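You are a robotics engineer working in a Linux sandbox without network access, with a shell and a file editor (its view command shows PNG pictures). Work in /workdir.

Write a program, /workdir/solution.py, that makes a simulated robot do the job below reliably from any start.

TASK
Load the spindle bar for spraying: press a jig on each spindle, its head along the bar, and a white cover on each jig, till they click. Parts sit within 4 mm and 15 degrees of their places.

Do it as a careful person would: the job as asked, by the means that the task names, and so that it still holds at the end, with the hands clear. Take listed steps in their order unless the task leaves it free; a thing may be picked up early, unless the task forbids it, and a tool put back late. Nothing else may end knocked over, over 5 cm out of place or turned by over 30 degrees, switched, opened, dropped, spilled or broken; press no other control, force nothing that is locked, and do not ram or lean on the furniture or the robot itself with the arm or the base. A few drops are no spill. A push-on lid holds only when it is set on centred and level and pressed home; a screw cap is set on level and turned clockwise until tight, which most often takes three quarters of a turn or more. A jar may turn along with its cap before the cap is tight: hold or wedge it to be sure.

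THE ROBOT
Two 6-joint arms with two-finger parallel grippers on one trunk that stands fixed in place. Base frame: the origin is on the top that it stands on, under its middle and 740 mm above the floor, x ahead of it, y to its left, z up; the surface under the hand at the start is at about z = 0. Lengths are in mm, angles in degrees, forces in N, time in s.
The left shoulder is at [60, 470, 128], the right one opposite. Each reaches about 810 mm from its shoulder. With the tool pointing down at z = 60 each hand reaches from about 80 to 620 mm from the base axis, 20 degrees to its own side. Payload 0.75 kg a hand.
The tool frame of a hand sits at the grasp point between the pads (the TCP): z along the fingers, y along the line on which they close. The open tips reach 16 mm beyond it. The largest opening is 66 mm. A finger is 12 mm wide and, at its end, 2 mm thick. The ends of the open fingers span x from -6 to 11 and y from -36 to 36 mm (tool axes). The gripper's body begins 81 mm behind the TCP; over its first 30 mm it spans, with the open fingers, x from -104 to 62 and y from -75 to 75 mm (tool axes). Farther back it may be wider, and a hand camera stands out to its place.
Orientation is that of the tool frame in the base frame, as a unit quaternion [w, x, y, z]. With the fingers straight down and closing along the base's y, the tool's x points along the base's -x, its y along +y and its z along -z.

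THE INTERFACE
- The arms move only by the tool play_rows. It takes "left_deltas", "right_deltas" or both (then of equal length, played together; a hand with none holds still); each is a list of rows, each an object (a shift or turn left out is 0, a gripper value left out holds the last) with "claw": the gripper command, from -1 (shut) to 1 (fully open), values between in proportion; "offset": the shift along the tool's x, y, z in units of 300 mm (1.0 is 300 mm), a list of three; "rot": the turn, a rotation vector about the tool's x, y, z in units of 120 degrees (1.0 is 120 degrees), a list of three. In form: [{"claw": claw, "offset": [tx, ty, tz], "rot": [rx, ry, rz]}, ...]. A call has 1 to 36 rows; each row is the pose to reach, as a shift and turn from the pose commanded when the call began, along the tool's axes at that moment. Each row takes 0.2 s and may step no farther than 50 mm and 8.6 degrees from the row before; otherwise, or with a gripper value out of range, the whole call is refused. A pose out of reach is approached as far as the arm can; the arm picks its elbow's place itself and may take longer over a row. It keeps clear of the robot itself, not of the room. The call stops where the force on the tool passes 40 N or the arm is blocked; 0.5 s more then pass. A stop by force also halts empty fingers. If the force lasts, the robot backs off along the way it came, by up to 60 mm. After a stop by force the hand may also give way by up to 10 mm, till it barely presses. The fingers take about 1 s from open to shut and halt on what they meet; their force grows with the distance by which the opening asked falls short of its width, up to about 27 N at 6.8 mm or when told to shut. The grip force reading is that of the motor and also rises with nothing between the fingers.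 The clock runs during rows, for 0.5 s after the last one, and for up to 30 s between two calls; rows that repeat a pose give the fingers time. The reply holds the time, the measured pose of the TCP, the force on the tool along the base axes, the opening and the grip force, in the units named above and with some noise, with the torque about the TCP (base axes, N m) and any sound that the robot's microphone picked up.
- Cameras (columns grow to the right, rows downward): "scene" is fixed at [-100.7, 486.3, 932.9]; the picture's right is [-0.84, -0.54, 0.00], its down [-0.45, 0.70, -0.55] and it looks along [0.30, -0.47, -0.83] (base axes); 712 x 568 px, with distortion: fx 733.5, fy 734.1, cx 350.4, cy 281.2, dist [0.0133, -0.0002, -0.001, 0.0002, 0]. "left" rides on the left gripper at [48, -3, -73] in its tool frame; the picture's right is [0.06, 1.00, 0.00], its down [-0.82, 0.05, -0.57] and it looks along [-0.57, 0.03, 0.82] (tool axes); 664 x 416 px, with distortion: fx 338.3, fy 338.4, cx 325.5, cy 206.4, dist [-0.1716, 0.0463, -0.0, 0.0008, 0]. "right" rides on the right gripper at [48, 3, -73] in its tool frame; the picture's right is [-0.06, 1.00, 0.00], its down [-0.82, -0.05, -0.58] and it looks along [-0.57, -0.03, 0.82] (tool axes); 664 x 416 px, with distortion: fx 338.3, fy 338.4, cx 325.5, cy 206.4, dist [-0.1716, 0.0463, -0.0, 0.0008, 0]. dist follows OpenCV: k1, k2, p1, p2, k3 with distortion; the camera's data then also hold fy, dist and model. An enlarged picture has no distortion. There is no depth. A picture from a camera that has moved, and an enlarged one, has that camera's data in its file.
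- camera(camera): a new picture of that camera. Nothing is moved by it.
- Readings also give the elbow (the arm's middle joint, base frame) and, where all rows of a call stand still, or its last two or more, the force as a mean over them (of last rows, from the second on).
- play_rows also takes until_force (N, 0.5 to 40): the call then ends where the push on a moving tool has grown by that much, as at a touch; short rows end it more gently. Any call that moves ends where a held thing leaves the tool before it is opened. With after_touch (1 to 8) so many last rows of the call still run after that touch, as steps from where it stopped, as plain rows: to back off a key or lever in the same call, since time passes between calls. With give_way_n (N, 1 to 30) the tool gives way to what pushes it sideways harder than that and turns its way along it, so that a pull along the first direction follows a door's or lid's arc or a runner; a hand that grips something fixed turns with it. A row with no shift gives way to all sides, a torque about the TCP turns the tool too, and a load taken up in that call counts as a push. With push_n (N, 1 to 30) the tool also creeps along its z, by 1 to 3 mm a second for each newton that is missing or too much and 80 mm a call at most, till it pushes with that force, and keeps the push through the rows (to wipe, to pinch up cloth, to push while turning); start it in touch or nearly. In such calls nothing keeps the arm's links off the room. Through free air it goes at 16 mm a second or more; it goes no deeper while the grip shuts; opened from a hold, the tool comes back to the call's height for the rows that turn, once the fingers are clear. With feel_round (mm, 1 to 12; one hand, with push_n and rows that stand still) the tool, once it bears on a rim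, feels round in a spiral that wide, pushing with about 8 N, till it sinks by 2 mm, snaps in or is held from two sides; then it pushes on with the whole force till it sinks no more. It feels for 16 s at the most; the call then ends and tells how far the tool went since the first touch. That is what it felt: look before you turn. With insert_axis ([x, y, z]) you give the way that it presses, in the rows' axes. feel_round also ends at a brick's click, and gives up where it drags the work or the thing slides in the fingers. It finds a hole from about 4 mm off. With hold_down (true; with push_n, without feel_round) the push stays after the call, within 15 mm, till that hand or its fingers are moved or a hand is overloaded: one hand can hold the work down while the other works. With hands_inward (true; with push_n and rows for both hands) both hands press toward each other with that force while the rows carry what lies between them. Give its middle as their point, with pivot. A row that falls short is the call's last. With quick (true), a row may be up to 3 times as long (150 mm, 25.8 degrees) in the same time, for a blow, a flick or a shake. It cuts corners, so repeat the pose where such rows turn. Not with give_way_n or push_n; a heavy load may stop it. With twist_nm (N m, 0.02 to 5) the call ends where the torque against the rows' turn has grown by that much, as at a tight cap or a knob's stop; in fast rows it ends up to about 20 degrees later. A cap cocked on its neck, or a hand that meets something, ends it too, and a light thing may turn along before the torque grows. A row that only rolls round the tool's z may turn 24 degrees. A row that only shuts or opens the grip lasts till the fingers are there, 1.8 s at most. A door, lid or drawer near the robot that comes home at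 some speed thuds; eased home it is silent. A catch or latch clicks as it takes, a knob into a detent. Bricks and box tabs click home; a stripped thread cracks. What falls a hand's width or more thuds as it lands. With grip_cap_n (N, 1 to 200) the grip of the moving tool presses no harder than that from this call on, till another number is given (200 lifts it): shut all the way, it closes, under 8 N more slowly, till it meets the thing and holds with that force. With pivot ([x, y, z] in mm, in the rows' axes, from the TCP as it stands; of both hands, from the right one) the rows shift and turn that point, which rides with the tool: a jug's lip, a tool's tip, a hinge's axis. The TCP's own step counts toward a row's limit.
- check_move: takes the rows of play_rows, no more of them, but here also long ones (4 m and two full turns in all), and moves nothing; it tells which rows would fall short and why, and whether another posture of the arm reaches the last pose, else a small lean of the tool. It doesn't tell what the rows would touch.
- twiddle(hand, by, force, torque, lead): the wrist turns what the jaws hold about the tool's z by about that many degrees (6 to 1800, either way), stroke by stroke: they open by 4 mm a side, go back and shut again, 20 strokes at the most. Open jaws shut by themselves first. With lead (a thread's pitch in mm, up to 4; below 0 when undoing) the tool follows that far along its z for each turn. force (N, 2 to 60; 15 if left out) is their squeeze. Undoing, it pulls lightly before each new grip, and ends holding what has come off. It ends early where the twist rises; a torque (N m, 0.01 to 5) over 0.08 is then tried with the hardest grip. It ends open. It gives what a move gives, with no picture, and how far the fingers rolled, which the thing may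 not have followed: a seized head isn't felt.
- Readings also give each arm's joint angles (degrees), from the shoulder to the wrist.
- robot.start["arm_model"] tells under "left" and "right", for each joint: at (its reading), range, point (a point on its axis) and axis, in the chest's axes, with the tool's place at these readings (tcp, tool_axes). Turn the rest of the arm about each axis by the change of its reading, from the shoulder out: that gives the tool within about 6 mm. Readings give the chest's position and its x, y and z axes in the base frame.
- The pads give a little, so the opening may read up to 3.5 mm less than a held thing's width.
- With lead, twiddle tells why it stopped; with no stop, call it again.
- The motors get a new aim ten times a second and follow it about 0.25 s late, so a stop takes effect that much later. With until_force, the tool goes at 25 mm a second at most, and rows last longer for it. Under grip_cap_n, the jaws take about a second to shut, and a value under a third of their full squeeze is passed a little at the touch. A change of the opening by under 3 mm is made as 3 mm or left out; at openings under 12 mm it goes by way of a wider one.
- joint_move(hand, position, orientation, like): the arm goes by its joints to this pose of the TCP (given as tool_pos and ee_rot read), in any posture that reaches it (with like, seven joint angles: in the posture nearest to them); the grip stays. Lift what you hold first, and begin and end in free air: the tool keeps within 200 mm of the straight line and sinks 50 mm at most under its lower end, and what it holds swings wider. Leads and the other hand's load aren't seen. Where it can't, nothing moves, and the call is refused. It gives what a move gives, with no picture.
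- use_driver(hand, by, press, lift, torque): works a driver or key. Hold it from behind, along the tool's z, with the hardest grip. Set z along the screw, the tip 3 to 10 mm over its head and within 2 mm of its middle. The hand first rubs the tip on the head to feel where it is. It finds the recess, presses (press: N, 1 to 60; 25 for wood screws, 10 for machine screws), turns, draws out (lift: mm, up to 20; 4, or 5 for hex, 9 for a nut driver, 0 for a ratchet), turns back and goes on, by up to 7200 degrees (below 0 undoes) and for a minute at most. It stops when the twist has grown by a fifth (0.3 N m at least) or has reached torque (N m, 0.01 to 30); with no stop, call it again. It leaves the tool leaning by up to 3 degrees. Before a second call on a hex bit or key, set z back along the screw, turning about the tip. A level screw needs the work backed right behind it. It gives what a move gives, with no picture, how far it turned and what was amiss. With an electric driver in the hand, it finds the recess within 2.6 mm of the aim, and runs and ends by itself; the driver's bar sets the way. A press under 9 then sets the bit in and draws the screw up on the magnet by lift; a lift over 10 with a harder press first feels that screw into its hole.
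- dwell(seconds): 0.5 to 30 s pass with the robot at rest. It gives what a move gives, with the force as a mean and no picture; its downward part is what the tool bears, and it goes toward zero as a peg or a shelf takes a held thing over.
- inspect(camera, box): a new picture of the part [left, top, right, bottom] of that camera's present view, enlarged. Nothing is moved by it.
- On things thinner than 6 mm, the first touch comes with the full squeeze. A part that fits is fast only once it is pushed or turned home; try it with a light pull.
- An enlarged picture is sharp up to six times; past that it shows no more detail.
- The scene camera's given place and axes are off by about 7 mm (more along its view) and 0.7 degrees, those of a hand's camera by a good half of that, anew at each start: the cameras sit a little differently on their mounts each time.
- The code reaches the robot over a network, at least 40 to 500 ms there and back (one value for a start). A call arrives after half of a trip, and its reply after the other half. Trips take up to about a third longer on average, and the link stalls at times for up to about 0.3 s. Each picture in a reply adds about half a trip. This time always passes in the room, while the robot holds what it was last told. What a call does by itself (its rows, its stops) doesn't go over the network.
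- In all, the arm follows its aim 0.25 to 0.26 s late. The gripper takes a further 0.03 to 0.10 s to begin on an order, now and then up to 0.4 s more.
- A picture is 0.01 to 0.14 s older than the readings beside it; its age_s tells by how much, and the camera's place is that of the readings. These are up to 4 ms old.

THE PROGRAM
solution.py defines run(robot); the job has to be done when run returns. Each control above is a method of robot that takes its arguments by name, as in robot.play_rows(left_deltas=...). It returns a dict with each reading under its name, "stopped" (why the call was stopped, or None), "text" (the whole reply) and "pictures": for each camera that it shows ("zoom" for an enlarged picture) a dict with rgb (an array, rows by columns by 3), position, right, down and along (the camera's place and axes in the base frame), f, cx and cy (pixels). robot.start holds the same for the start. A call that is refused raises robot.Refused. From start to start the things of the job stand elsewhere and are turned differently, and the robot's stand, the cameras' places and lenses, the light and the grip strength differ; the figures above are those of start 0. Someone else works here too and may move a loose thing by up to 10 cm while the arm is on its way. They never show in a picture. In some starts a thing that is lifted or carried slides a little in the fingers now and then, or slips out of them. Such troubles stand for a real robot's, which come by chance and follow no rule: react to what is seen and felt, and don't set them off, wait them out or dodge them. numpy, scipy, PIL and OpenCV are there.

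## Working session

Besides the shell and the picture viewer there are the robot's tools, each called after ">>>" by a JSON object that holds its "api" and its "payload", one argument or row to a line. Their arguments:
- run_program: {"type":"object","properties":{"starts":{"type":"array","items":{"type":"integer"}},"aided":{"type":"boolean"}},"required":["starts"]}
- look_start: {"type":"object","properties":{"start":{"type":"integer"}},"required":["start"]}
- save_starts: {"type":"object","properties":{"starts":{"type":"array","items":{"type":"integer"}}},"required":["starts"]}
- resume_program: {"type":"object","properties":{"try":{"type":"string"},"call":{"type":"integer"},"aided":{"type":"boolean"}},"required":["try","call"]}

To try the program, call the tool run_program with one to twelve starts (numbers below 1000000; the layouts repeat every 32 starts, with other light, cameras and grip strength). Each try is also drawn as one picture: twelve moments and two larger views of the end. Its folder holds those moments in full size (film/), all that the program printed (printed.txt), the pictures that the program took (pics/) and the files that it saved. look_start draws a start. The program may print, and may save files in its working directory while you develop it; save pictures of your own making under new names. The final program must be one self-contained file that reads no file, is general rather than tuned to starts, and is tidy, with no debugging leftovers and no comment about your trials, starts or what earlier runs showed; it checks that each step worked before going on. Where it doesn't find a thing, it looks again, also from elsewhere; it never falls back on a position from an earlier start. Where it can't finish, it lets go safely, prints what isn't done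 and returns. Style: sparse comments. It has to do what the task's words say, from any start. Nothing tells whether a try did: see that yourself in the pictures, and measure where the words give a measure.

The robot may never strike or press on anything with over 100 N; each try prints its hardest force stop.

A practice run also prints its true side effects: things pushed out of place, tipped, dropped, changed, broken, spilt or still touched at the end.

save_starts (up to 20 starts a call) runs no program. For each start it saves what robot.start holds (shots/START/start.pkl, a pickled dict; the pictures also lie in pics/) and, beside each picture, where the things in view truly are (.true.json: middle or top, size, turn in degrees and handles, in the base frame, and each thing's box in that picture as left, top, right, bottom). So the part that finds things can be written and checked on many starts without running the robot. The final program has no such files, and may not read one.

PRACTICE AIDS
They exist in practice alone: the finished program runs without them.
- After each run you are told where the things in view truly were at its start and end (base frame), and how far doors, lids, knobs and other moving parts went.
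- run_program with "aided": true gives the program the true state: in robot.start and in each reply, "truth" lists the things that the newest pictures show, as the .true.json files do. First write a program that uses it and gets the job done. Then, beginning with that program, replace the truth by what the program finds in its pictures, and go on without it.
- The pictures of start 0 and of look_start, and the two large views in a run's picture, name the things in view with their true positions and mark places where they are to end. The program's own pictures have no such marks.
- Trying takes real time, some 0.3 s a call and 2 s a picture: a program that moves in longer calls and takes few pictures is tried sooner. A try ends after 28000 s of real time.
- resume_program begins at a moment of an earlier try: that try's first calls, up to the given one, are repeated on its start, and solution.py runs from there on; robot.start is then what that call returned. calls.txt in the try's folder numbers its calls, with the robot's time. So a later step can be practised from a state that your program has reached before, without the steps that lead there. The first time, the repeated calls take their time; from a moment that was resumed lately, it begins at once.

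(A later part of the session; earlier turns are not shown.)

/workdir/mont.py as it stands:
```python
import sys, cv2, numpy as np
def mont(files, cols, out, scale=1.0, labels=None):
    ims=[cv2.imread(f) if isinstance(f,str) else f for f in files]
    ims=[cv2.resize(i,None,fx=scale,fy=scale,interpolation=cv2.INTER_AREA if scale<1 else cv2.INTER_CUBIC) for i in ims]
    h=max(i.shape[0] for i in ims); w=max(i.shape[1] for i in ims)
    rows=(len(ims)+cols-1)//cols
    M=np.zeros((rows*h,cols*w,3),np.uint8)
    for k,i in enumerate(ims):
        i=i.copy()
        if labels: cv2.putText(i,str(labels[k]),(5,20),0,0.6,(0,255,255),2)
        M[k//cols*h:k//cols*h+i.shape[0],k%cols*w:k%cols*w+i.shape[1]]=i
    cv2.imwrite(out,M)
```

```bash
cd /workdir && cat src/g_plan.py
```

```text
# ---------------------------------------------------------------- grasps and rests

STANDOFF, LIFT = 45.0, 50.0


class Grasps:
    """Tool poses in a part's axes, with the width that each closes on, its cost, and whether it can mount the part."""

    def __init__(self, rows):
        self.rows = list(rows)
        self.poses, self.widths, self.costs, self.mounts = (np.array(column) for column in zip(*self.rows))

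    def above_table(self, T, slack=0.0):
        """Which grasps of a part at T keep the hand off the table."""
        good = np.zeros(len(self.poses), bool)
        for width in np.unique(self.widths):
            good[self.widths == width] = table_clearance(T @ self.poses[self.widths == width], width + slack) > 1.2
        return good


def grasp_rows(shape, point, frame, lean, depth, width, cost, mounts):
    """Both ways round, the hand leans in over a point of the part with its fingertips by depth beyond it."""
    beyond = (depth - 6 * abs(np.sin(np.radians(lean)))) / np.cos(np.radians(lean))
    for flip in spin(2, [0, 180]):
        T = pose(frame @ spin(1, lean) @ flip, point) @ shift([0, 0, beyond] - FINGER_TIP)
        if clearance(T, width + 8, shape.points[::2]) > 2.5:
            yield T, width, cost + 2 * (shape is JIG and T[2, 0] > 0.3 and T[2, 3] < 60), mounts


def jig_grasps():
    """Across the socket from any side, across the neck, and across the head from above."""
    sideways = np.array([[0, 1, 0], [0, 0, -1], [-1, 0, 0]], float)
    for height, roll, lean, depth in itertools.product((12, 19, 26, 32), range(0, 360, 15), (-45, -30, -15, 0, 15, 27, 35, 42), (5, 9)):
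        cost = abs(height - 26) / 8 + 2 * abs(np.sin(np.radians(roll))) + (depth < 9) / 2
        yield from grasp_rows(JIG, (0, 0, height), spin(2, roll) @ sideways, lean, depth, 12, cost, True)
    for roll, lean in itertools.product((0, 180), (-30, -15, 0, 10)):
        yield from grasp_rows(JIG, (0, 3.2, 51), spin(2, roll) @ sideways, lean, 7, 10.5, 3, True)
    for x, lean in itertools.product((-17, 17), range(-45, 46, 15)):
        yield from grasp_rows(JIG, (x, 0, 86), spin(1, 180), lean, 8, 20, 2 + abs(lean) / 30, True)


def cover_grasps():
    """Across the walls from the crown or the open side, and slanted from a wall's edge to the crown."""
    for x, lean in itertools.product((0, -12, 12), range(-45, 46, 15)):
        cost = abs(x) / 8 + abs(lean) / 30
        yield from grasp_rows(COVER, (x, 0, 2), spin(1, 180), lean, 9, 24.2, cost, True)
        yield from grasp_rows(COVER, (x, 0, 2), spin(1, 180), lean, 4, 24.2, cost + 1, True)
        yield from grasp_rows(COVER, (x, 0, 0), np.eye(3), lean, 6, 24.2, cost, False)
        for sign, (roll, depth, width, extra) in itertools.product((-1, 1), [(70, 1.5, 32.5, 0), (80, 5, 31, 2), (90, 8, 29, 4), (90, -5.5, 28.5, 7)]):
            yield from grasp_rows(COVER, (x, 0, 0), spin(0, sign * roll) @ spin(1, 180), lean, depth, width, cost + extra + abs(lean) / 20, False)


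JIG.grasps, COVER.grasps = Grasps(jig_grasps()), Grasps(cover_grasps())


def tipped(shape, rest, a, b, angle):
    """A rest turned about the line from a to b on the table; let go there, the part falls back."""
    T = shift(*a, 0) @ pose(rot(angle * unit([*np.subtract(b, a), 0]))) @ shift(-a[0], -a[1], 0) @ rest
    return [raised(T, -apply(T, shape.points)[:, 2].min()), rest]


# Ways to put a part on the table: its pose when it is let go, and the pose that it then takes.
FACE_DOWN, FACE_UP, STANDING = pose(spin(0, 87), (0, 50, 6.4)), pose(spin(0, -90), (0, -50, 10.5)), shift(0, 0, 15.8)
JIG.rests = np.array([[FACE_DOWN] * 2, [FACE_UP] * 2] + [tipped(JIG, rest, (s * x, 50), (s * 31, -35), -s * angle)
                     for angle in (30, 55) for rest, x in ((FACE_DOWN, 0), (FACE_UP, 31)) for s in (-1, 1)])
JIG.rest_costs = [0, 0] + [5] * 4 + [9] * 4
COVER.rests = np.array([[STANDING] * 2] + [[pose(spin(0, 90 * s), (0, 0, 12.1))] * 2 for s in (-1, 1)] + [
    tipped(COVER, STANDING, (0, -12 * s), (s, -12 * s), 22) for s in (-1, 1)])
COVER.rest_costs = [0] * 5
SPOTS = (pose(p=grid(np.arange(120, 361, 40), np.arange(-360, 401, 40), [0]))[:, None] @ pose(spin(2, np.arange(0, 360, 30)))).reshape(-1, 4, 4)
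SHARED_SPOT = np.array([240.0, 0, 0])


# ---------------------------------------------------------------- planning

EASY_LIMITS = LIMITS + [[4, -4], [4, -4], [18, -3], [6, -6], [4, -4], [6, -6]]
HALF_TURNS = pose(spin(2, [0, 180]))


class Move:
    """An arm takes a part with a grasp and lets it go at goal: on a spindle, or on the table, where it comes to rest."""

    def __init__(self, cost, arm=None, part=None, grasp=(None, None), goal=None, pin=None, rest=None):
        self.cost, self.arm, self.part = cost, arm, part
        self.in_part, self.width = grasp[:2]
        self.goal, self.pin, self.rest = goal, pin, rest


def cheapest(costs, extra, patience):
    """The index with the least sum of costs and extra(*index), which is slow and never negative."""
    best, least = None, np.inf
    for flat in np.argsort(costs, axis=None)[:patience]:
        index = np.unravel_index(flat, costs.shape)
        if costs[index] >= least - 0.2:
            break
        total = costs[index] + extra(*index)
        if total < least:
            best, least = index, total
    return best, least


def strain(arm, poses):
    """Cost of an arm's way in to these tool poses and up from them; infinite where it can't go."""
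    q = arm.model.solve(np.array([poses, poses @ shift(0, 0, -STANDOFF), raised(poses, LIFT)]))
    spare = room(q, EASY_LIMITS).min(0)
    return np.where((spare > 0) & (np.ptp(q, axis=0).max(-1) < 40), 10 / (np.abs(spare) + 5), np.inf)


@functools.lru_cache(maxsize=None)
def spot_strains(arm, shape, rest):
    """The grasps that can mount a part from this rest, and their costs at each spot."""
    T, grasps = shape.rests[rest, 1], shape.grasps
    good = np.flatnonzero(grasps.mounts & grasps.above_table(T, WIDE))
    costs = [strain(arm, SPOTS @ T @ grasps.poses[grasp]) + grasps.costs[grasp] for grasp in good]
    return good, np.reshape(costs, (len(good), len(SPOTS))).astype(np.float32)


def crowding(T, width, cloud, picking=True):
    """Cost of how close the hand passes things on its way in to T and up from it, and the opening to have there."""
    options = [(np.inf, width + NARROW)]
    cloud = cloud[norm(cloud - apply(T, [0, 0, -120]), axis=1) < 215]
    for opening, extra in ((width + NARROW, 2.5), (width + WIDE, 0)):
        if picking and table_clearance(T, opening) < 1.2:
            break
        least = 8.0
        for leg in [(T @ shift(0, 0, -back), opening) for back in (0, 15, 30, STANDOFF)] + [(raised(T, up), width) for up in (LIFT / 2, LIFT)]:
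            least = min(least, clearance(*leg, cloud, limit=8.0))
            if least < -1.5:
                return min(options)
        options.append((extra + (8 - least) / 1.5 + 4 * max(0, 2 - least), opening))
    return min(options)


class Planner:
    """Finds moves for the loose parts of one shape; if an arm holds one, for that part as it is held."""

    def __init__(self, scene, arms, shape):
        self.scene, self.arms, self.shape, self.grasps = scene, arms, shape, shape.grasps
        self.parts = [part for part in scene.of(shape) if part.pin is None]
        self.holder = next((arm for arm in arms if arm.held and arm.held[0].shape is shape), None)
        if self.holder:
            part, in_hand = self.holder.held
            self.parts = [part]
            mounts = shape is JIG or (abs(in_hand[1, 1]) > 0.9 and in_hand[2, 2] < -0.5)
            self.grasps = Grasps(self.grasps.rows + [(inv(in_hand), self.holder.opening, np.inf, mounts)])
        self.to_come = scene.jigs_to_come()
        self.clouds = {part: scene.cloud(part) for part in self.parts}
        self.goals = [(pin, scene.place(shape, pin) @ turn) for pin in scene.open_pins(shape) for turn in HALF_TURNS]
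        self.pins = [pin for pin, _ in self.goals]
        self.mounting = np.array([[np.where(self.grasps.mounts & self.grasps.above_table(goal), strain(arm, goal @ self.grasps.poses), np.inf)
                                   for _, goal in self.goals] for arm in arms]).reshape(len(arms), len(self.goals), len(self.grasps.poses))
        self.known = {}

    def crowding(self, part, T, grasp, picking=True, later=False):
        """With later, also the jigs that are still to be mounted are in the way."""
        if self.holder and T is part.pose:
            return 0.0
        key = part, T.tobytes(), grasp, picking, later
            cloud = np.vstack([self.clouds[part], self.to_come]) if later else self.clouds[part]
            self.known[key] = crowding(T @ self.grasps.poses[grasp], self.grasps.widths[grasp], cloud, picking)[0]

    def picking(self, part, T):
        """Cost of each grasp for each arm, apart from crowding."""
        costs = np.full((len(self.arms), len(self.grasps.poses)), np.inf)
        if self.holder and T is part.pose:
            costs[self.arms.index(self.holder), -1] = 0
            return costs
        good = self.grasps.above_table(T, NARROW)
        costs[:, good] = [strain(arm, T @ self.grasps.poses[good]) + self.grasps.costs[good] for arm in self.arms]
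        for failed in self.scene.failed:
            moved, turned = gap(T @ self.grasps.poses, failed)
            costs += 2 * np.exp(-moved / 25) * (1 + 3 * np.exp(-turned / 20))
        return costs

    def best_pick(self, part, later=False):
        return cheapest(self.picking(part, part.pose), lambda _, grasp: self.crowding(part, part.pose, grasp, later=later), 600)

    def hemmed_in(self):
        """The parts that jigs on the open spindles would make hard to take, each with its best grasp and opening."""
        found = {}
        for part in self.parts:
            if len(self.to_come) and not self.holder and self.scene.behind_bar(part.centre) > -200:
                index, cost = self.best_pick(part)
                if self.best_pick(part, later=True)[1] > cost + 3:
                    found[part] = part.pose @ self.grasps.poses[index[1]], self.grasps.widths[index[1]]
        return found

    def touches(self, part, T):
        """Whether the part at T would meet another loose one."""
        return any(self.shape.distance(apply(inv(T), other.points)).min() < 1.2 for other in self.scene.parts
                   if other is not part and other.pin is None and norm(other.centre - T[:3, 3]) < 200)

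    def risk(self, part):
        """Cost of taking a part that lies under another one, or whose pose is in doubt."""
        buried = not self.holder and any(self.touches(part, raised(part.pose, up)) for up in (7, 14, 25))
        return 8.0 * buried + 60 * max(0, 0.48 - part.score)

    def direct(self, part, T, pin_costs, later=False):
        """The best move that takes a part from T onto a spindle."""
        costs = self.picking(part, T)[:, None] + self.mounting + pin_costs[self.pins, None]
        costs[:, [self.touches(part, goal) for _, goal in self.goals]] = np.inf
        index, cost = cheapest(costs, lambda _, goal, grasp: self.crowding(part, T, grasp, True, later)
                               + self.crowding(part, self.goals[goal][1], grasp, False, later), 3000)
        if index is None:
            return Move(np.inf)
        pin, goal = self.goals[index[1]]
        return Move(cost, self.arms[index[0]], part, self.grasps.rows[index[2]], goal, pin)

    def staged(self, part, pin_costs):
        """The best move that puts a part down where it is easier to take onto a spindle."""
        picks = self.picking(part, part.pose)
        limit = self.best_pick(part)[1] + 8
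        for grasp in np.flatnonzero(picks.min(0) < limit):
            picks[:, grasp] += self.crowding(part, part.pose, grasp)
        picks[picks >= limit] = np.inf
        cloud = self.clouds[part]
        things = cKDTree(cloud[cloud[:, 2] < 60, :2])
        best = Move(np.inf)
        for k, (release, rest) in enumerate(self.shape.rests):
            usable = np.where(self.grasps.above_table(raised(release, 2.5 * bool(self.holder))), picks, np.inf)
            options = [np.unravel_index(flat, picks.shape) for flat in np.argsort(usable, axis=None)[:16] if np.isfinite(usable.flat[flat])]
            if not options or usable.min() + 5 + self.shape.rest_costs[k] > best.cost:
                continue
            footprints = apply(SPOTS @ rest, self.shape.points[::len(self.shape.points) // 25])[..., :2]
            free = things.query(footprints, distance_upper_bound=30)[0].min(1) > 20
            spots = SPOTS[free]
            onward = detour = 25 + pin_costs[self.pins].min(initial=99) + norm(spots[:, :3, 3] - SHARED_SPOT, axis=1) / 25
            for arm, mounting in zip(self.arms, (self.mounting + pin_costs[self.pins, None]).min(1, initial=np.inf)):
                good, costs = spot_strains(arm, self.shape, k)
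                onward = np.minimum(onward, (costs[:, free] + mounting[good, None]).min(0, initial=np.inf))
            costs = np.array([picks[arm, grasp] + strain(self.arms[arm], spots @ release @ self.grasps.poses[grasp]) for arm, grasp in options])
            costs += onward + norm(spots[:, :3, 3] - part.centre, axis=1) / 300 + 5 + 3 * part.moves + self.shape.rest_costs[k]

            @functools.lru_cache(maxsize=None)
            def hindrance(spot):
                return max(0, min(detour[spot], self.direct(part, spots[spot] @ rest, pin_costs, self.shape is COVER).cost) - onward[spot])

            def extra(option, spot):
                close = self.crowding(part, spots[spot] @ release, options[option][1], False)
                return close if np.isinf(close) else close + hindrance(spot)

            index, cost = cheapest(np.where(costs < best.cost, costs, np.inf), extra, 150)
            if cost < best.cost:
                arm, grasp = options[index[0]]
                best = Move(cost, self.arms[arm], part, self.grasps.rows[grasp], spots[index[1]] @ release, rest=spots[index[1]] @ rest)
        return best

    def pin_costs(self):
        """Spindles that many parts can reach are kept for later."""
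        parts = [part for part in self.scene.of(self.shape) if part.pin is None and not (self.holder and part in self.parts)]
        demand = np.zeros(6)
        for part in parts:
            reachable = np.isfinite(self.picking(part, part.pose)[:, None] + self.mounting).any((0, 2))
            demand[list(itertools.compress(self.pins, reachable))] += 1
        return 0.7 * (demand - demand[demand > 0].min(initial=6)).clip(0)

    def best_move(self, parts, mount=True, hemmed=None):
        """The best move of any of these parts; without mount they are only put down elsewhere."""
        blocks = {other: 60.0 * np.array([crowding(T, width, apply(self.scene.place(JIG, pin), JIG.points))[0] > 4 for pin in range(6)])
                  for other, (T, width) in (hemmed or {}).items()}
        moves, shared = [Move(np.inf)], self.pin_costs()
        pin_costs = {part: shared + sum(block for other, block in blocks.items() if other is not part) for part in parts}
        for part in parts if mount else []:
            moves.append(self.direct(part, part.pose, pin_costs[part]))
            moves[-1].cost += self.risk(part)
        for part in parts:
            if min(move.cost for move in moves) > self.best_pick(part)[1] + self.risk(part) + 8:
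                moves.append(self.staged(part, pin_costs[part] if part not in blocks else shared))
                moves[-1].cost += self.risk(part)
        return min(moves, key=lambda move: move.cost)


def next_move(scene, arms):
    """Jigs come before covers; a cover is only moved early if it is in the way, or if the jigs would hem it in."""
    jigs, covers = Planner(scene, arms, JIG), Planner(scene, arms, COVER)
    if covers.holder or not jigs.goals:
        return covers.best_move(covers.parts, not jigs.goals)
    hemmed = {**jigs.hemmed_in(), **covers.hemmed_in()}
    move = jigs.best_move(jigs.parts, True, hemmed)
    if move.cost > 12 and not jigs.holder:
        awkward = [jig for jig in jigs.parts if jigs.best_pick(jig)[1] > 6]
        early = [cover for cover in covers.parts if cover in hemmed
                 or (not cover.moves and any(norm(cover.centre - jig.centre) < 110 for jig in awkward))]
        move = min(move, covers.best_move(early, False), key=lambda option: option.cost)
    return move
```

```bash
cd /workdir && cat src/h_job.py; cat exp/base.py; cat build.py
```

```text
# ---------------------------------------------------------------- the job

HELD = (4, 4, 4, 3, 3, 3)
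SEATED = (3, 3, 20, 2, 2, 6)
JIG.entry, COVER.entry = PIN_TOP - SEAT_HEIGHT, 100 + 15.8 - COVER_HEIGHT     # where, over its place, a part first meets
JIG.name, COVER.name = "jig", "cover"


class Lost(Trouble):
    """Things aren't where they were seen."""


def displacement(shape, A, B):
    return norm(apply(A, shape.points) - apply(B, shape.points), axis=1).max()


class Job:
    def __init__(self, robot):
        self.scene = Scene()
        self.arms = [Arm(robot, side, self.scene) for side in SIDES]
        self.random = np.random.default_rng(0)
        self.surveyed = False       # whether nothing has been touched since the last survey

    def tour(self, scatter):
        """Pictures of the whole table."""
        views = []
        for arm in self.arms:
            arm.park()
        for arm in self.arms:
            for q in SURVEY:
                q = q + self.random.normal(0, scatter * np.array([5, 2, 3, 5, 4, 12]))
                with contextlib.suppress(NoWay):
                    arm.travel(q if arm.side == "left" else q * MIRROR, 66)
                    views.append(arm.look())
            arm.park()
            views.append(arm.look())
        return views

    def survey(self):
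        first = self.scene.bar is None
        views = self.tour(0 if first else 1)
        if first:
            calibrate([arm.model for arm in self.arms], views)
        self.scene.read(views)
        if first:
            level = self.scene.level()
            for arm in self.arms:
                arm.model.level = level
                arm.model.set_errors(arm.model.errors)
        for part in self.scene.loose:
            part.lay()
        self.surveyed = True
        log('SURVEY', len(views), ' '.join(f"{p.shape.name[0]}{p.centre.round().astype(int).tolist() if p.pin is None else p.pin}{p.score:.2f}" for p in self.scene.parts))  #dev

    def examine(self, move, opening):
        """Looks at the part from aside and from the way in. Returns whether the move still fits it."""
        arm, part = move.arm, move.part
        T = part.pose @ move.in_part
        views = []
        for roll in sorted((-90, 90, -55, 55), key=lambda roll: abs(arm.model.solve(T)[5] - roll) - 3 * abs(roll)):
            with contextlib.suppress(NoWay):
                arm.travel(arm.model.solve(T @ pose(spin(2, roll), (0, 0, -STANDOFF - 35))), 66)
                views.append(arm.look())
                break
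        arm.travel(arm.model.solve(T @ shift(0, 0, -STANDOFF)), opening)
        views.append(arm.look())
        found, score = refit(part.shape, part.pose, views)
        moved = displacement(part.shape, part.pose, found)
        log(' examine', len(views), diff(part.pose, found), round(score, 2)); [shot(v, [(part.shape, found)], tag='pre') for v in views]  #dev
        if score < (0.42 if moved < 6 else 0.5):
            raise Lost(f"a {part.shape.name} isn't where it was")
        part.pose, part.score = found, max(score, part.score)
        return moved < 6

    def pick_up(self, move):
        arm, part = move.arm, move.part
        T = part.pose @ move.in_part
        self.surveyed = False
        for back in (14, 0):
            arm.reach(T @ shift(0, 0, -back), until_force=15)
            arm.settle(T @ shift(0, 0, -back))
        before = diff(T, arm.tool), arm.force  #dev
        arm.grip(0)
        log(' grasp', *before, 'opening', arm.opening, move.width, diff(T, arm.tool), arm.force)  #dev
        if not -6 < arm.opening - move.width < 4:
            raise Lost(f"the fingers didn't close on a {part.shape.name}")
        arm.held = part, inv(arm.tool) @ part.pose
        arm.reach(raised(arm.tool, LIFT))
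        self.check_hold(arm)

    def check_hold(self, arm):
        """Finds the held part in a new picture, which it returns."""
        part, in_hand = arm.held
        view = arm.look()
        found, score = fit(part.shape, view.tool @ in_hand, [view], HELD)
        first = score  #dev
        if score < 0.5:
            for turn, slide in itertools.product((0, -15, 15, -35, 35), (0, -8, 8)):
                slip = pose(spin(1, turn), FINGER_TIP * 0.6 + [slide, 0, 0]) @ shift(-0.6 * FINGER_TIP)
                other, other_score = fit(part.shape, view.tool @ slip @ in_hand, [view])
                if other_score - 0.12 > score:
                    found, score = other, other_score - 0.12
        log(' in hand', diff(view.tool @ in_hand, found), round(first, 2), round(score, 2), arm.opening); shot(view, [(part.shape, found)], tag='held')  #dev
        if arm.opening < 5:
            raise Lost(f"a {part.shape.name} has left the fingers")
        if score > 0.3:
            arm.held = part, inv(view.tool) @ found
        return view

    def deliver(self, arm, move=None):
        """Brings the held part to its goal, which is chosen anew if the part lies otherwise in the hand than planned."""
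        part = arm.held[0]
        for _ in range(4):
            if move is None or displacement(part.shape, arm.held[1], inv(move.in_part)) > 6:
                part.pose = arm.tool @ arm.held[1]
                move = next_move(self.scene, self.arms)
                if move.part is None:
                    raise NoWay(f"no place for a {part.shape.name} as it is held")
                log(' REPLAN', move.pin if move.rest is None else (move.rest[:2, 3], move.goal[2, :3]), round(move.cost, 1))  #dev
            arm.travel(arm.model.solve(raised(move.goal, LIFT + 5) @ inv(arm.held[1])))
            self.check_hold(arm)
            if displacement(part.shape, arm.held[1], inv(move.in_part)) <= 6:
                break
        if move.pin is None:
            self.put_down(move)
        else:
            self.mount(move)

    def put_down(self, move):
        arm, part = move.arm, move.part
        T = move.goal @ inv(arm.held[1])
        T = raised(T, max(0, 1 - table_clearance(T, arm.opening)))
        for up in (10, 0):
            arm.reach(raised(T, up))
            arm.settle(raised(T, up), tries=2)
        log(' down', diff(T, arm.tool), arm.force, round(table_clearance(arm.tool, arm.opening), 1), round(apply(arm.tool @ arm.held[1], part.shape.points)[:, 2].min(), 1))  #dev
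        arm.held, part.pose, part.moves = None, move.rest, part.moves + 1
        width = arm.opening
        # The fingers part in steps, so that a tipped part sinks back on the lower one.
        for wider in (7, 16, 26) if abs(T[2, 1]) > 0.4 or gap(move.goal, move.rest)[1] > 5 else (WIDE,):
            arm.grip(width + wider)
            if table_clearance(T, width + wider) < 0.5:
                arm.reach(raised(T, 0.5 - table_clearance(T, width + wider)), learn=False)
        arm.reach(arm.tool @ shift(0, 0, -STANDOFF))

    def aim(self, move):
        """The goal as a picture from right above it shows it."""
        arm = move.arm
        view = self.check_hold(arm)
        if move.part.shape is COVER:
            return move.goal
        view.hide(apply(view.tool @ arm.held[1], JIG.points[JIG.points[:, 2] < 40]))
        T = self.scene.bar @ shift(PINS[move.pin], 0, 0)
        found, score = fit(SPINDLE, T, [view], (0.1, 0.1, 0.1, 1.5, 1.5, 0.5), (4, 2.5))
        log(' target', diff(T, found)[:3], round(score, 2))  #dev
        return shift((found - T)[:3, 3] * [1, 1, 0] * (score > 0.5)) @ move.goal

    def thread(self, move):
        """Lowers the held part over what it goes on; where it sits up on that, it tries round about."""
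        arm, entry = move.arm, move.part.shape.entry
        for miss in [(0, 0), (0, 0), (2.5, 0), (-2.5, 0), (0, 2.5), (0, -2.5), (3.5, 3.5), (-3.5, -3.5), (3.5, -3.5), (-3.5, 3.5)]:
            arm.reach(raised(move.goal, entry + 10) @ inv(arm.held[1]))
            goal = shift(*miss, 0) @ self.aim(move)
            T = goal @ inv(arm.held[1])
            arm.reach(raised(T, entry + 5))
            arm.settle(raised(T, entry + 5), point=arm.held[1][:3, 3])
            state(arm, goal, 'above')  #dev
            for height in (entry + 1, entry - 3, entry - 11):
                arm.reach(raised(T, height), learn=height > entry)
            state(arm, goal, 'in')  #dev
            if arm.tool[2, 3] < T[2, 3] + entry - 6.5:
                return T
        arm.reach(raised(T, LIFT))
        raise Trouble(f"a {move.part.shape.name} doesn't go on")

    @staticmethod
    def push(arm, point, most):
        """Pushes straight down on a point, harder and harder, till it clicks."""
        command, start = arm.command, arm.tool[2, 3]
        for force in range(4, most + 1, 4):
            if arm.clicked or arm.force[2] > most - 2 or arm.tool[2, 3] < start - 9:
                break
            if arm.play([command + arm.lead_for(-force * UP, point)] * 3):
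                break
            log('   F', force, arm.force, round(arm.tool[2, 3] - start, 1))  #dev
        arm.anchor()

    def mount(self, move):
        arm, part = move.arm, move.part
        T = self.thread(move)
        arm.clicked = False
        for height in (10, 3, 0):
            if arm.glide(raised(T, height), learn=False):
                break
        state(arm, move.goal, 'down')  #dev
        self.push(arm, (arm.tool @ arm.held[1])[:3, 3], 32)
        state(arm, move.goal, 'pushed')  #dev
        opening = crowding(arm.tool, arm.opening, self.scene.cloud(part), False)[1]
        arm.held, part.pose, part.pin = None, move.goal, move.pin
        arm.grip(opening + 2)
        arm.reach(arm.tool @ shift(0, 0, -STANDOFF), learn=False)
        part.home = arm.clicked
        self.check_seat(part, [arm.look()])

    def check_seat(self, part, views):
        found, part.score = fit(part.shape, part.pose, views, SEATED)
        log(' seat', part.home, diff(part.pose, found), round(part.score, 2)); shot(views[0], [(part.shape, found)], tag='after')  #dev
        if not part.home and part.score < 0.35:
            raise Lost(f"a {part.shape.name} hasn't stayed on")

    def press_home(self, part):
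        """Presses on a part's crown with the fingertips."""
        part.presses += 1
        crown = apply(part.pose, [0, 0, part.shape.high[2]])
        poses = np.array([pose(part.pose[:3, :3] @ spin(2, yaw) @ spin(1, 180 + lean), crown)
                          @ shift(-FINGER_TIP - [4 * np.sign(lean), 0, 0]) for yaw in (90, -90) for lean in range(-40, 41, 10)])
        cloud = self.scene.cloud(part)
        costs = np.array([strain(arm, poses) + angle_between(poses[:, :3, 2], -UP) / 20 for arm in self.arms])
        index, _ = cheapest(costs, lambda _, k: crowding(poses[k], 20, cloud)[0], 40)
        if index is None:
            raise NoWay(f"no way to press a {part.shape.name}")
        arm, T = self.use(self.arms[index[0]]), poses[index[1]]
        arm.travel(arm.model.solve(raised(T, 40)), 30)
        arm.reach(raised(T, 12))
        arm.settle(raised(T, 12))
        arm.clicked, self.surveyed = False, False
        arm.glide(T, learn=False)
        self.push(arm, crown, 36)
        arm.reach(raised(T, 40), learn=False)
        part.home = arm.clicked
        self.check_seat(part, [arm.look()])

    def use(self, arm):
        for other in self.arms:
            if other is not arm:
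                other.park()
        return arm

    def carry_out(self, move):
        arm, part = self.use(move.arm), move.part
        opening = crowding(part.pose @ move.in_part, move.width, self.scene.cloud(part))[1]
        log('MOVE', arm.side, part.shape.name, part.centre, move.pin if move.rest is None else (move.rest[:2, 3], move.goal[2, :3]), round(move.cost, 1), gname(move.in_part), opening, arm.reply['clock'])  #dev
        try:
            if not self.examine(move, opening):
                return
        except NoWay:
            self.scene.failed.append(part.pose @ move.in_part)
            raise
        self.scene.failed.append(part.pose @ move.in_part)
        self.pick_up(move)
        self.scene.failed.pop()
        self.deliver(arm, move)

    def step(self):
        """Does the next thing. Returns whether there was one."""
        holder = next((arm for arm in self.arms if arm.held), None)
        proud = [part for part in self.scene.parts if part.pin is not None and not part.home and part.presses < 2]
        if holder:
            self.deliver(holder)
        elif proud:
            self.press_home(proud[0])
        else:
            move = next_move(self.scene, self.arms)
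            if move.part is None:
                return False
            self.carry_out(move)
        return True

    def free_hands(self, keep):
        """After trouble: takes the hands out into free air. What they hold is put down unless they keep it."""
        for arm in self.arms:
            if arm.held:
                arm.grip(0)
                if arm.opening < 5:
                    arm.held = None
            with contextlib.suppress(Trouble):
                if arm.held and not keep:
                    self.set_aside(arm)
            arm.back_out()

    def set_aside(self, arm):
        """Puts the held part down on free table, whichever way up it is."""
        part, in_hand = arm.held
        cloud = self.scene.cloud(part)
        poses = (SPOTS[:, None] @ pose(spin(1, [180, 150, 210]) @ spin(2, 0))).reshape(-1, 4, 4)
        lowest = np.minimum(apply(poses @ in_hand, part.shape.points[::9])[..., 2].min(1), table_clearance(poses, arm.opening + WIDE))
        poses[:, 2, 3] += 1.5 - lowest
        costs = strain(arm, poses) + poses[:, 2, 3] / 10 + norm(poses[:, :3, 3] - SHARED_SPOT, axis=1) / 100
        index, _ = cheapest(costs, lambda k: 3 * (25 - clearance(poses[k], 50, cloud, (part.shape, in_hand), 15) - 10), 600)
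        T = poses[index]
        arm.travel(arm.model.solve(raised(T, LIFT)))
        arm.glide(T, until_force=12)
        arm.grip(arm.opening + WIDE)
        arm.held = None

    def missing(self):
        """What isn't done."""
        return [f"{shape.name} on spindle {pin + 1}" for shape in (JIG, COVER) for pin in range(6)
                if not getattr(self.scene.on_pin(shape, pin), "home", False)]

    def work(self):
        troubles, idle, must_look = 0, 0, True
        for _ in range(120):
            try:
                if must_look and not any(arm.held for arm in self.arms):
                    self.survey()
                    must_look = False
                if self.step():
                    idle = 0
                    continue
                idle += 1
                if idle > 3 or (self.surveyed and not self.missing()):
                    return
                must_look = True
            except (Trouble, self.arms[0].robot.Refused) as trouble:
                print("Trouble:", trouble)
                log('TROUBLE', type(trouble).__name__, trouble)  #dev
                troubles += 1
                if troubles > 20:
                    return
                self.free_hands(keep=troubles % 3 > 0)
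                must_look |= not isinstance(trouble, NoWay) or troubles % 3 == 0


def run(robot):
    job = Job(robot)
    try:
        job.work()
    finally:
        job.free_hands(keep=False)
        for arm in job.arms:
            with contextlib.suppress(Trouble):
                arm.park()
    missing = job.missing()
    print("Not done: " + ", ".join(missing) if missing else "All six jigs and covers are home.")

import pickle,glob,time
np.set_printoptions(precision=1,suppress=True,linewidth=200)
OUT=open('log.txt','w')
def log(*a): print(*a,file=OUT,flush=True)
def cached_job(robot):
    job=Job(robot); scene=job.scene
    c=min((pickle.load(open(f,'rb')) for f in glob.glob('/workdir/cache/*.pkl')),key=lambda c:norm(np.array(c['key'])-robot.start['left_tool_pos']))
    scene.bar,scene.rack,scene.tray,scene.leaflet=c['fix']; scene.parts=[Part(JIG if j else COVER,T,sc) for (j,T),sc in zip(c['parts'],c['scores'])]
    for p in scene.parts: p.lay()
    for a in job.arms:
        a.model.level=c['level']; a.model.set_errors(c['errors'][a.side]); a.go(PARK)
    return job
def gname(T): return f"tip{np.round(apply(T,FINGER_TIP)).astype(int)} a{np.round(T[:3,2],1)} x{np.round(T[:3,0],1)}"
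SHOTS=[]; DATA=[]
def shot(view,items,rad=None,tag=''):
    shape,T=items[0]; size=400
    c=view.project(apply(T,shape.centre) if rad is None else T[:3,3]); d=norm(view.eye-apply(T,shape.centre)); r=(rad or shape.radius*1.2)*view.model.f/d; k=size/(2*r)
    M=np.array([[k,0,size/2-k*c[0]],[0,k,size/2-k*c[1]]])
    im=cv2.warpAffine(np.ascontiguousarray(view.rgb[...,::-1]),M,(size,size),flags=cv2.INTER_CUBIC)
    for sh,TT in items:
        at,n,al,outer=outline(sh,TT,view,400)
        for p,o in zip(view.project(at)@M[:,:2].T+M[:,2],outer): cv2.circle(im,(int(p[0]*16),int(p[1]*16)),10,(0,255,255) if o else (255,255,0),-1,cv2.LINE_AA,4)
    addshot(im,tag); OUT.write(f'[{len(SHOTS)-1}]')
def addshot(im,tag):
    cv2.putText(im,f'{len(SHOTS)} {tag}',(4,18),0,.55,(0,0,255),2); SHOTS.append(im)
    cv2.imwrite(f'shot{len(SHOTS)-1:03d}.jpg',im); SHOTS[-1]=None
def scenezoom(robot,X,rad=70,tag=''):
    p=robot.start['pictures']['scene']; l=apply(inv(camera_pose(p)),X); u=p['cx']+p['f']*l[0]/l[2]; v=p['cy']+p['f']*l[1]/l[2]; r=rad*p['f']/l[2]
    z=robot.inspect(camera='scene',box=[int(max(0,u-r)),int(max(0,v-r)),int(u+r),int(v+r)])['pictures']['zoom']['rgb']
    addshot(cv2.resize(np.ascontiguousarray(z[...,::-1]),(400,400),interpolation=cv2.INTER_AREA),tag)
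def diff(A,B):
    D=inv(A)@B; return np.r_[D[:3,3],rotvec(D[:3,:3])]
def extra(a):
    return [l for l in a.reply['text'].split('\n') if not l.startswith(('left_','right_','chest','left joints','right joints'))]

def state(arm,goal,tag): log('  ',tag,diff(goal,arm.tool@arm.held[1]),'F',arm.force)
import sys,glob,re
final='--final' in sys.argv; files=[a for a in sys.argv[1:] if not a.startswith('--')]
parts=[open(f).read() for f in sorted(glob.glob('/workdir/src/[a-y]_*.py'))]
if final: parts=[''.join(l for l in p.splitlines(True) if not l.rstrip().endswith('#dev')) for p in parts]
parts+=[open(f).read() for f in files]
open('/workdir/solution.py','w').write(''.join(parts))
print(sum(p.count('\n') for p in parts),'lines')
```

```bash
cd /workdir && ls runs/018 runs/018/* | head -60; cut -c1-220 runs/018/*2/log.txt | head -230
```

```text
ls: cannot access 'runs/018': No such file or directory
ls: cannot access 'runs/018/*': No such file or directory
cut: 'runs/018/*2/log.txt': No such file or directory
```

```bash
cd /workdir && cat sh.py dev/plansim.py; cat dev/load.py; ls dev exp old; nproc; free -m
```

```text
import sys,cv2,numpy as np
ims=[]
for a in sys.argv[1:]:
    d,ks=a.split(':'); r,s=d.split('/')
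    for k in ks.split(','):
        for n in (range(int(k.split('-')[0]),int(k.split('-')[1])+1) if '-' in k else [int(k)]):
            im=cv2.imread(f'/workdir/runs/{int(r):03d}_start{s}/shot{n:03d}.jpg'); im=cv2.resize(im,(300,300),interpolation=cv2.INTER_AREA); cv2.putText(im,d,(4,294),0,.5,(0,0,255),2); ims.append(im)
ims+=[ims[0]*0]*(-len(ims)%5)
cv2.imwrite('/workdir/v/a.jpg',np.vstack([np.hstack(ims[k:k+5]) for k in range(0,len(ims),5)]))
exec(open('/workdir/dev/load.py').read())
def cached(s):
    c=pickle.load(open(f'/workdir/cache/{s}.pkl','rb')); scene=Scene(); rob=types.SimpleNamespace(start=startof(s))
    arms=[Arm(rob,x,scene) for x in SIDES]
    scene.bar,scene.rack,scene.tray,scene.leaflet=c['fix']; scene.parts=[Part(JIG if j else COVER,T,sc) for (j,T),sc in zip(c['parts'],c['scores'])]
    for a in arms: a.model.level=c['level']; a.model.set_errors(c['errors'][a.side])
    for p in scene.parts: p.lay()
    return scene,arms
def gname(T): return f"tip{np.round(apply(T,FINGER_TIP)).astype(int)} a{np.round(T[:3,2],1)} x{np.round(T[:3,0],1)}"
if __name__=='__main__':
  for s in map(int,sys.argv[2:]):
    scene,arms=cached(s); out=[]; T0=time.time()
    for it in range(40):
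        if not scene.open_pins(COVER): break
        t=time.time(); m=next_move(scene,arms)
        if m.part is None: out.append('STUCK'+str([('JC'[p.shape is COVER],p.centre.round().astype(int).tolist()) for p in scene.parts if p.pin is None])); break
        k='JC'[m.part.shape is COVER]; pick=crowding(m.part.pose@m.in_part,m.width,scene.cloud(m.part))
        if sys.argv[1]=='v': print(s,k,m.arm.side[0],m.part.centre.round(),'->',m.pin if m.rest is None else (m.rest[:2,3].round(),m.goal[2,2].round(2)),f'{m.cost:.1f} pick {pick[0]:.1f}',gname(m.in_part),f'{time.time()-t:.1f}s')
        out.append(f"{k}{'s' if m.pin is None else m.pin}:{m.cost:.0f}"+(f'({pick[0]:.0f})' if pick[0]>6 else ''))
        m.part.pose=m.goal if m.rest is None else m.rest; m.part.pin=m.pin; m.part.moves+=1; m.part.score=1
    print(s,len(out),' '.join(out),f'{time.time()-T0:.0f}s',flush=True)
import pickle,time,sys,glob,json,os
for _f in sorted(glob.glob('/workdir/src/[a-y]_*.py')): exec(compile(open(_f).read(),_f,'exec'))
np.set_printoptions(precision=2,suppress=True,linewidth=200)
sys.path.insert(0,'/workdir')
from mont import mont
def startof(s): return pickle.load(open(f'/workdir/shots/{s}/start.pkl','rb'))
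def survey(path):
    start,log=pickle.load(open(path+'/log.pkl','rb'))
    models={s:Model(s,start) for s in SIDES}
    views=[View(p,models[s],o) for s,p,o,t in log]
    return start,log,models,views
def bgr(a): return np.ascontiguousarray(a[...,::-1])
def surveyed(s):
    path=sorted(glob.glob(f'/workdir/runs/00[89]_start{s}')+glob.glob(f'/workdir/runs/01[67]_start{s}'))[-1]
    start,log,models,views=survey(path)
    if os.path.exists(path+'/cal.pkl'):
        for m,e in zip(models.values(),pickle.load(open(path+'/cal.pkl','rb'))): m.set_errors(e)
        for v in views: v.locate()
    else:
        n=calibrate(list(models.values()),views); print(s,'calibrated',n)
        pickle.dump([m.errors for m in models.values()],open(path+'/cal.pkl','wb'))
    truth={}
    for *_,t in log:
        for o in t or []: truth[(o['name'],*np.round(o['centre']))]=o
    return models,views,list(truth.values())
STARTS=[0,1,2,5,7,8,13,14,20,25,27]
def overlay(shape,T,view,rad=None,size=300,others=(),plainim=False):
    c=view.project(apply(T,shape.centre)); d=norm(view.eye-apply(T,shape.centre)); r=(rad or shape.radius*1.1)*view.model.f/d; k=size/(2*r)
    M=np.array([[k,0,size/2-k*c[0]],[0,k,size/2-k*c[1]]])
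    im=cv2.warpAffine(bgr(view.rgb),M,(size,size),flags=cv2.INTER_CUBIC)
    if plainim: return im
    for sh,TT in [(shape,T),*others]:
        at,n,al,outer=outline(sh,TT,view,600)
        for p,o in zip(view.project(at)@M[:,:2].T+M[:,2],outer): cv2.circle(im,(int(p[0]*16),int(p[1]*16)),10,(0,255,255) if o else (255,255,0),-1,cv2.LINE_AA,4)
    return im
def volume(s,views):
    f=f'/tmp/vol{s}.pkl'
    if os.path.exists(f): return pickle.load(open(f,'rb'))
    V=Volume(views,WORK_LOW,WORK_HIGH); pickle.dump(V,open(f,'wb')); return V
import types
def zoomviews(path='/workdir/runs/006_start2',s=2):
    models,_,truth=surveyed(s); out={}
    L=[e for e in pickle.load(open(path+'/log.pkl','rb')) if e[0]=='pic']
    for k,e in enumerate(L):
        if e[2] is None: 
            base=View(e[3],models[e[1]],66.); continue
        p=e[3]; v=View.__new__(View); v.rgb=p['rgb']
        v.pose=base.pose@inv(camera_pose(L[k-1][3]))@camera_pose(p); v.eye=v.pose[:3,3]; v.from_base=inv(v.pose)
        v.model=types.SimpleNamespace(f=p['f']*base.model.f/base.model.given_f,centre=np.array([p['cx'],p['cy']]))
        yy,xx=np.mgrid[:v.rgb.shape[0],:v.rgb.shape[1]]
        P=apply(v.pose,np.c_[(np.c_[xx.ravel(),yy.ravel()]-v.model.centre)/v.model.f*100,np.full(xx.size,100)])
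        v.free=base.shows(base.project(P)).reshape(xx.shape).astype(np.uint8); out[k]=v
    return out
dev:
cal.py
drv.py
kin.py
load.py
pcheck.py
plansim.py
recache.py
topview.py

exp:
base.py
e1.py
e2.py
e3.py
shapefit.py
survey.py
survey2.py

old:
calc.py
caltest.py
errfit.py
g_plan_v1.py
h_job_v1.py
lib0.py
m0.npy
m2.npy
o1
o2
sfm.py
solution_018.py
t.py
2
               total        used        free      shared  buff/cache   available
Mem:            3984         327        3424          13         463        3657
Swap:              0           0           0
```

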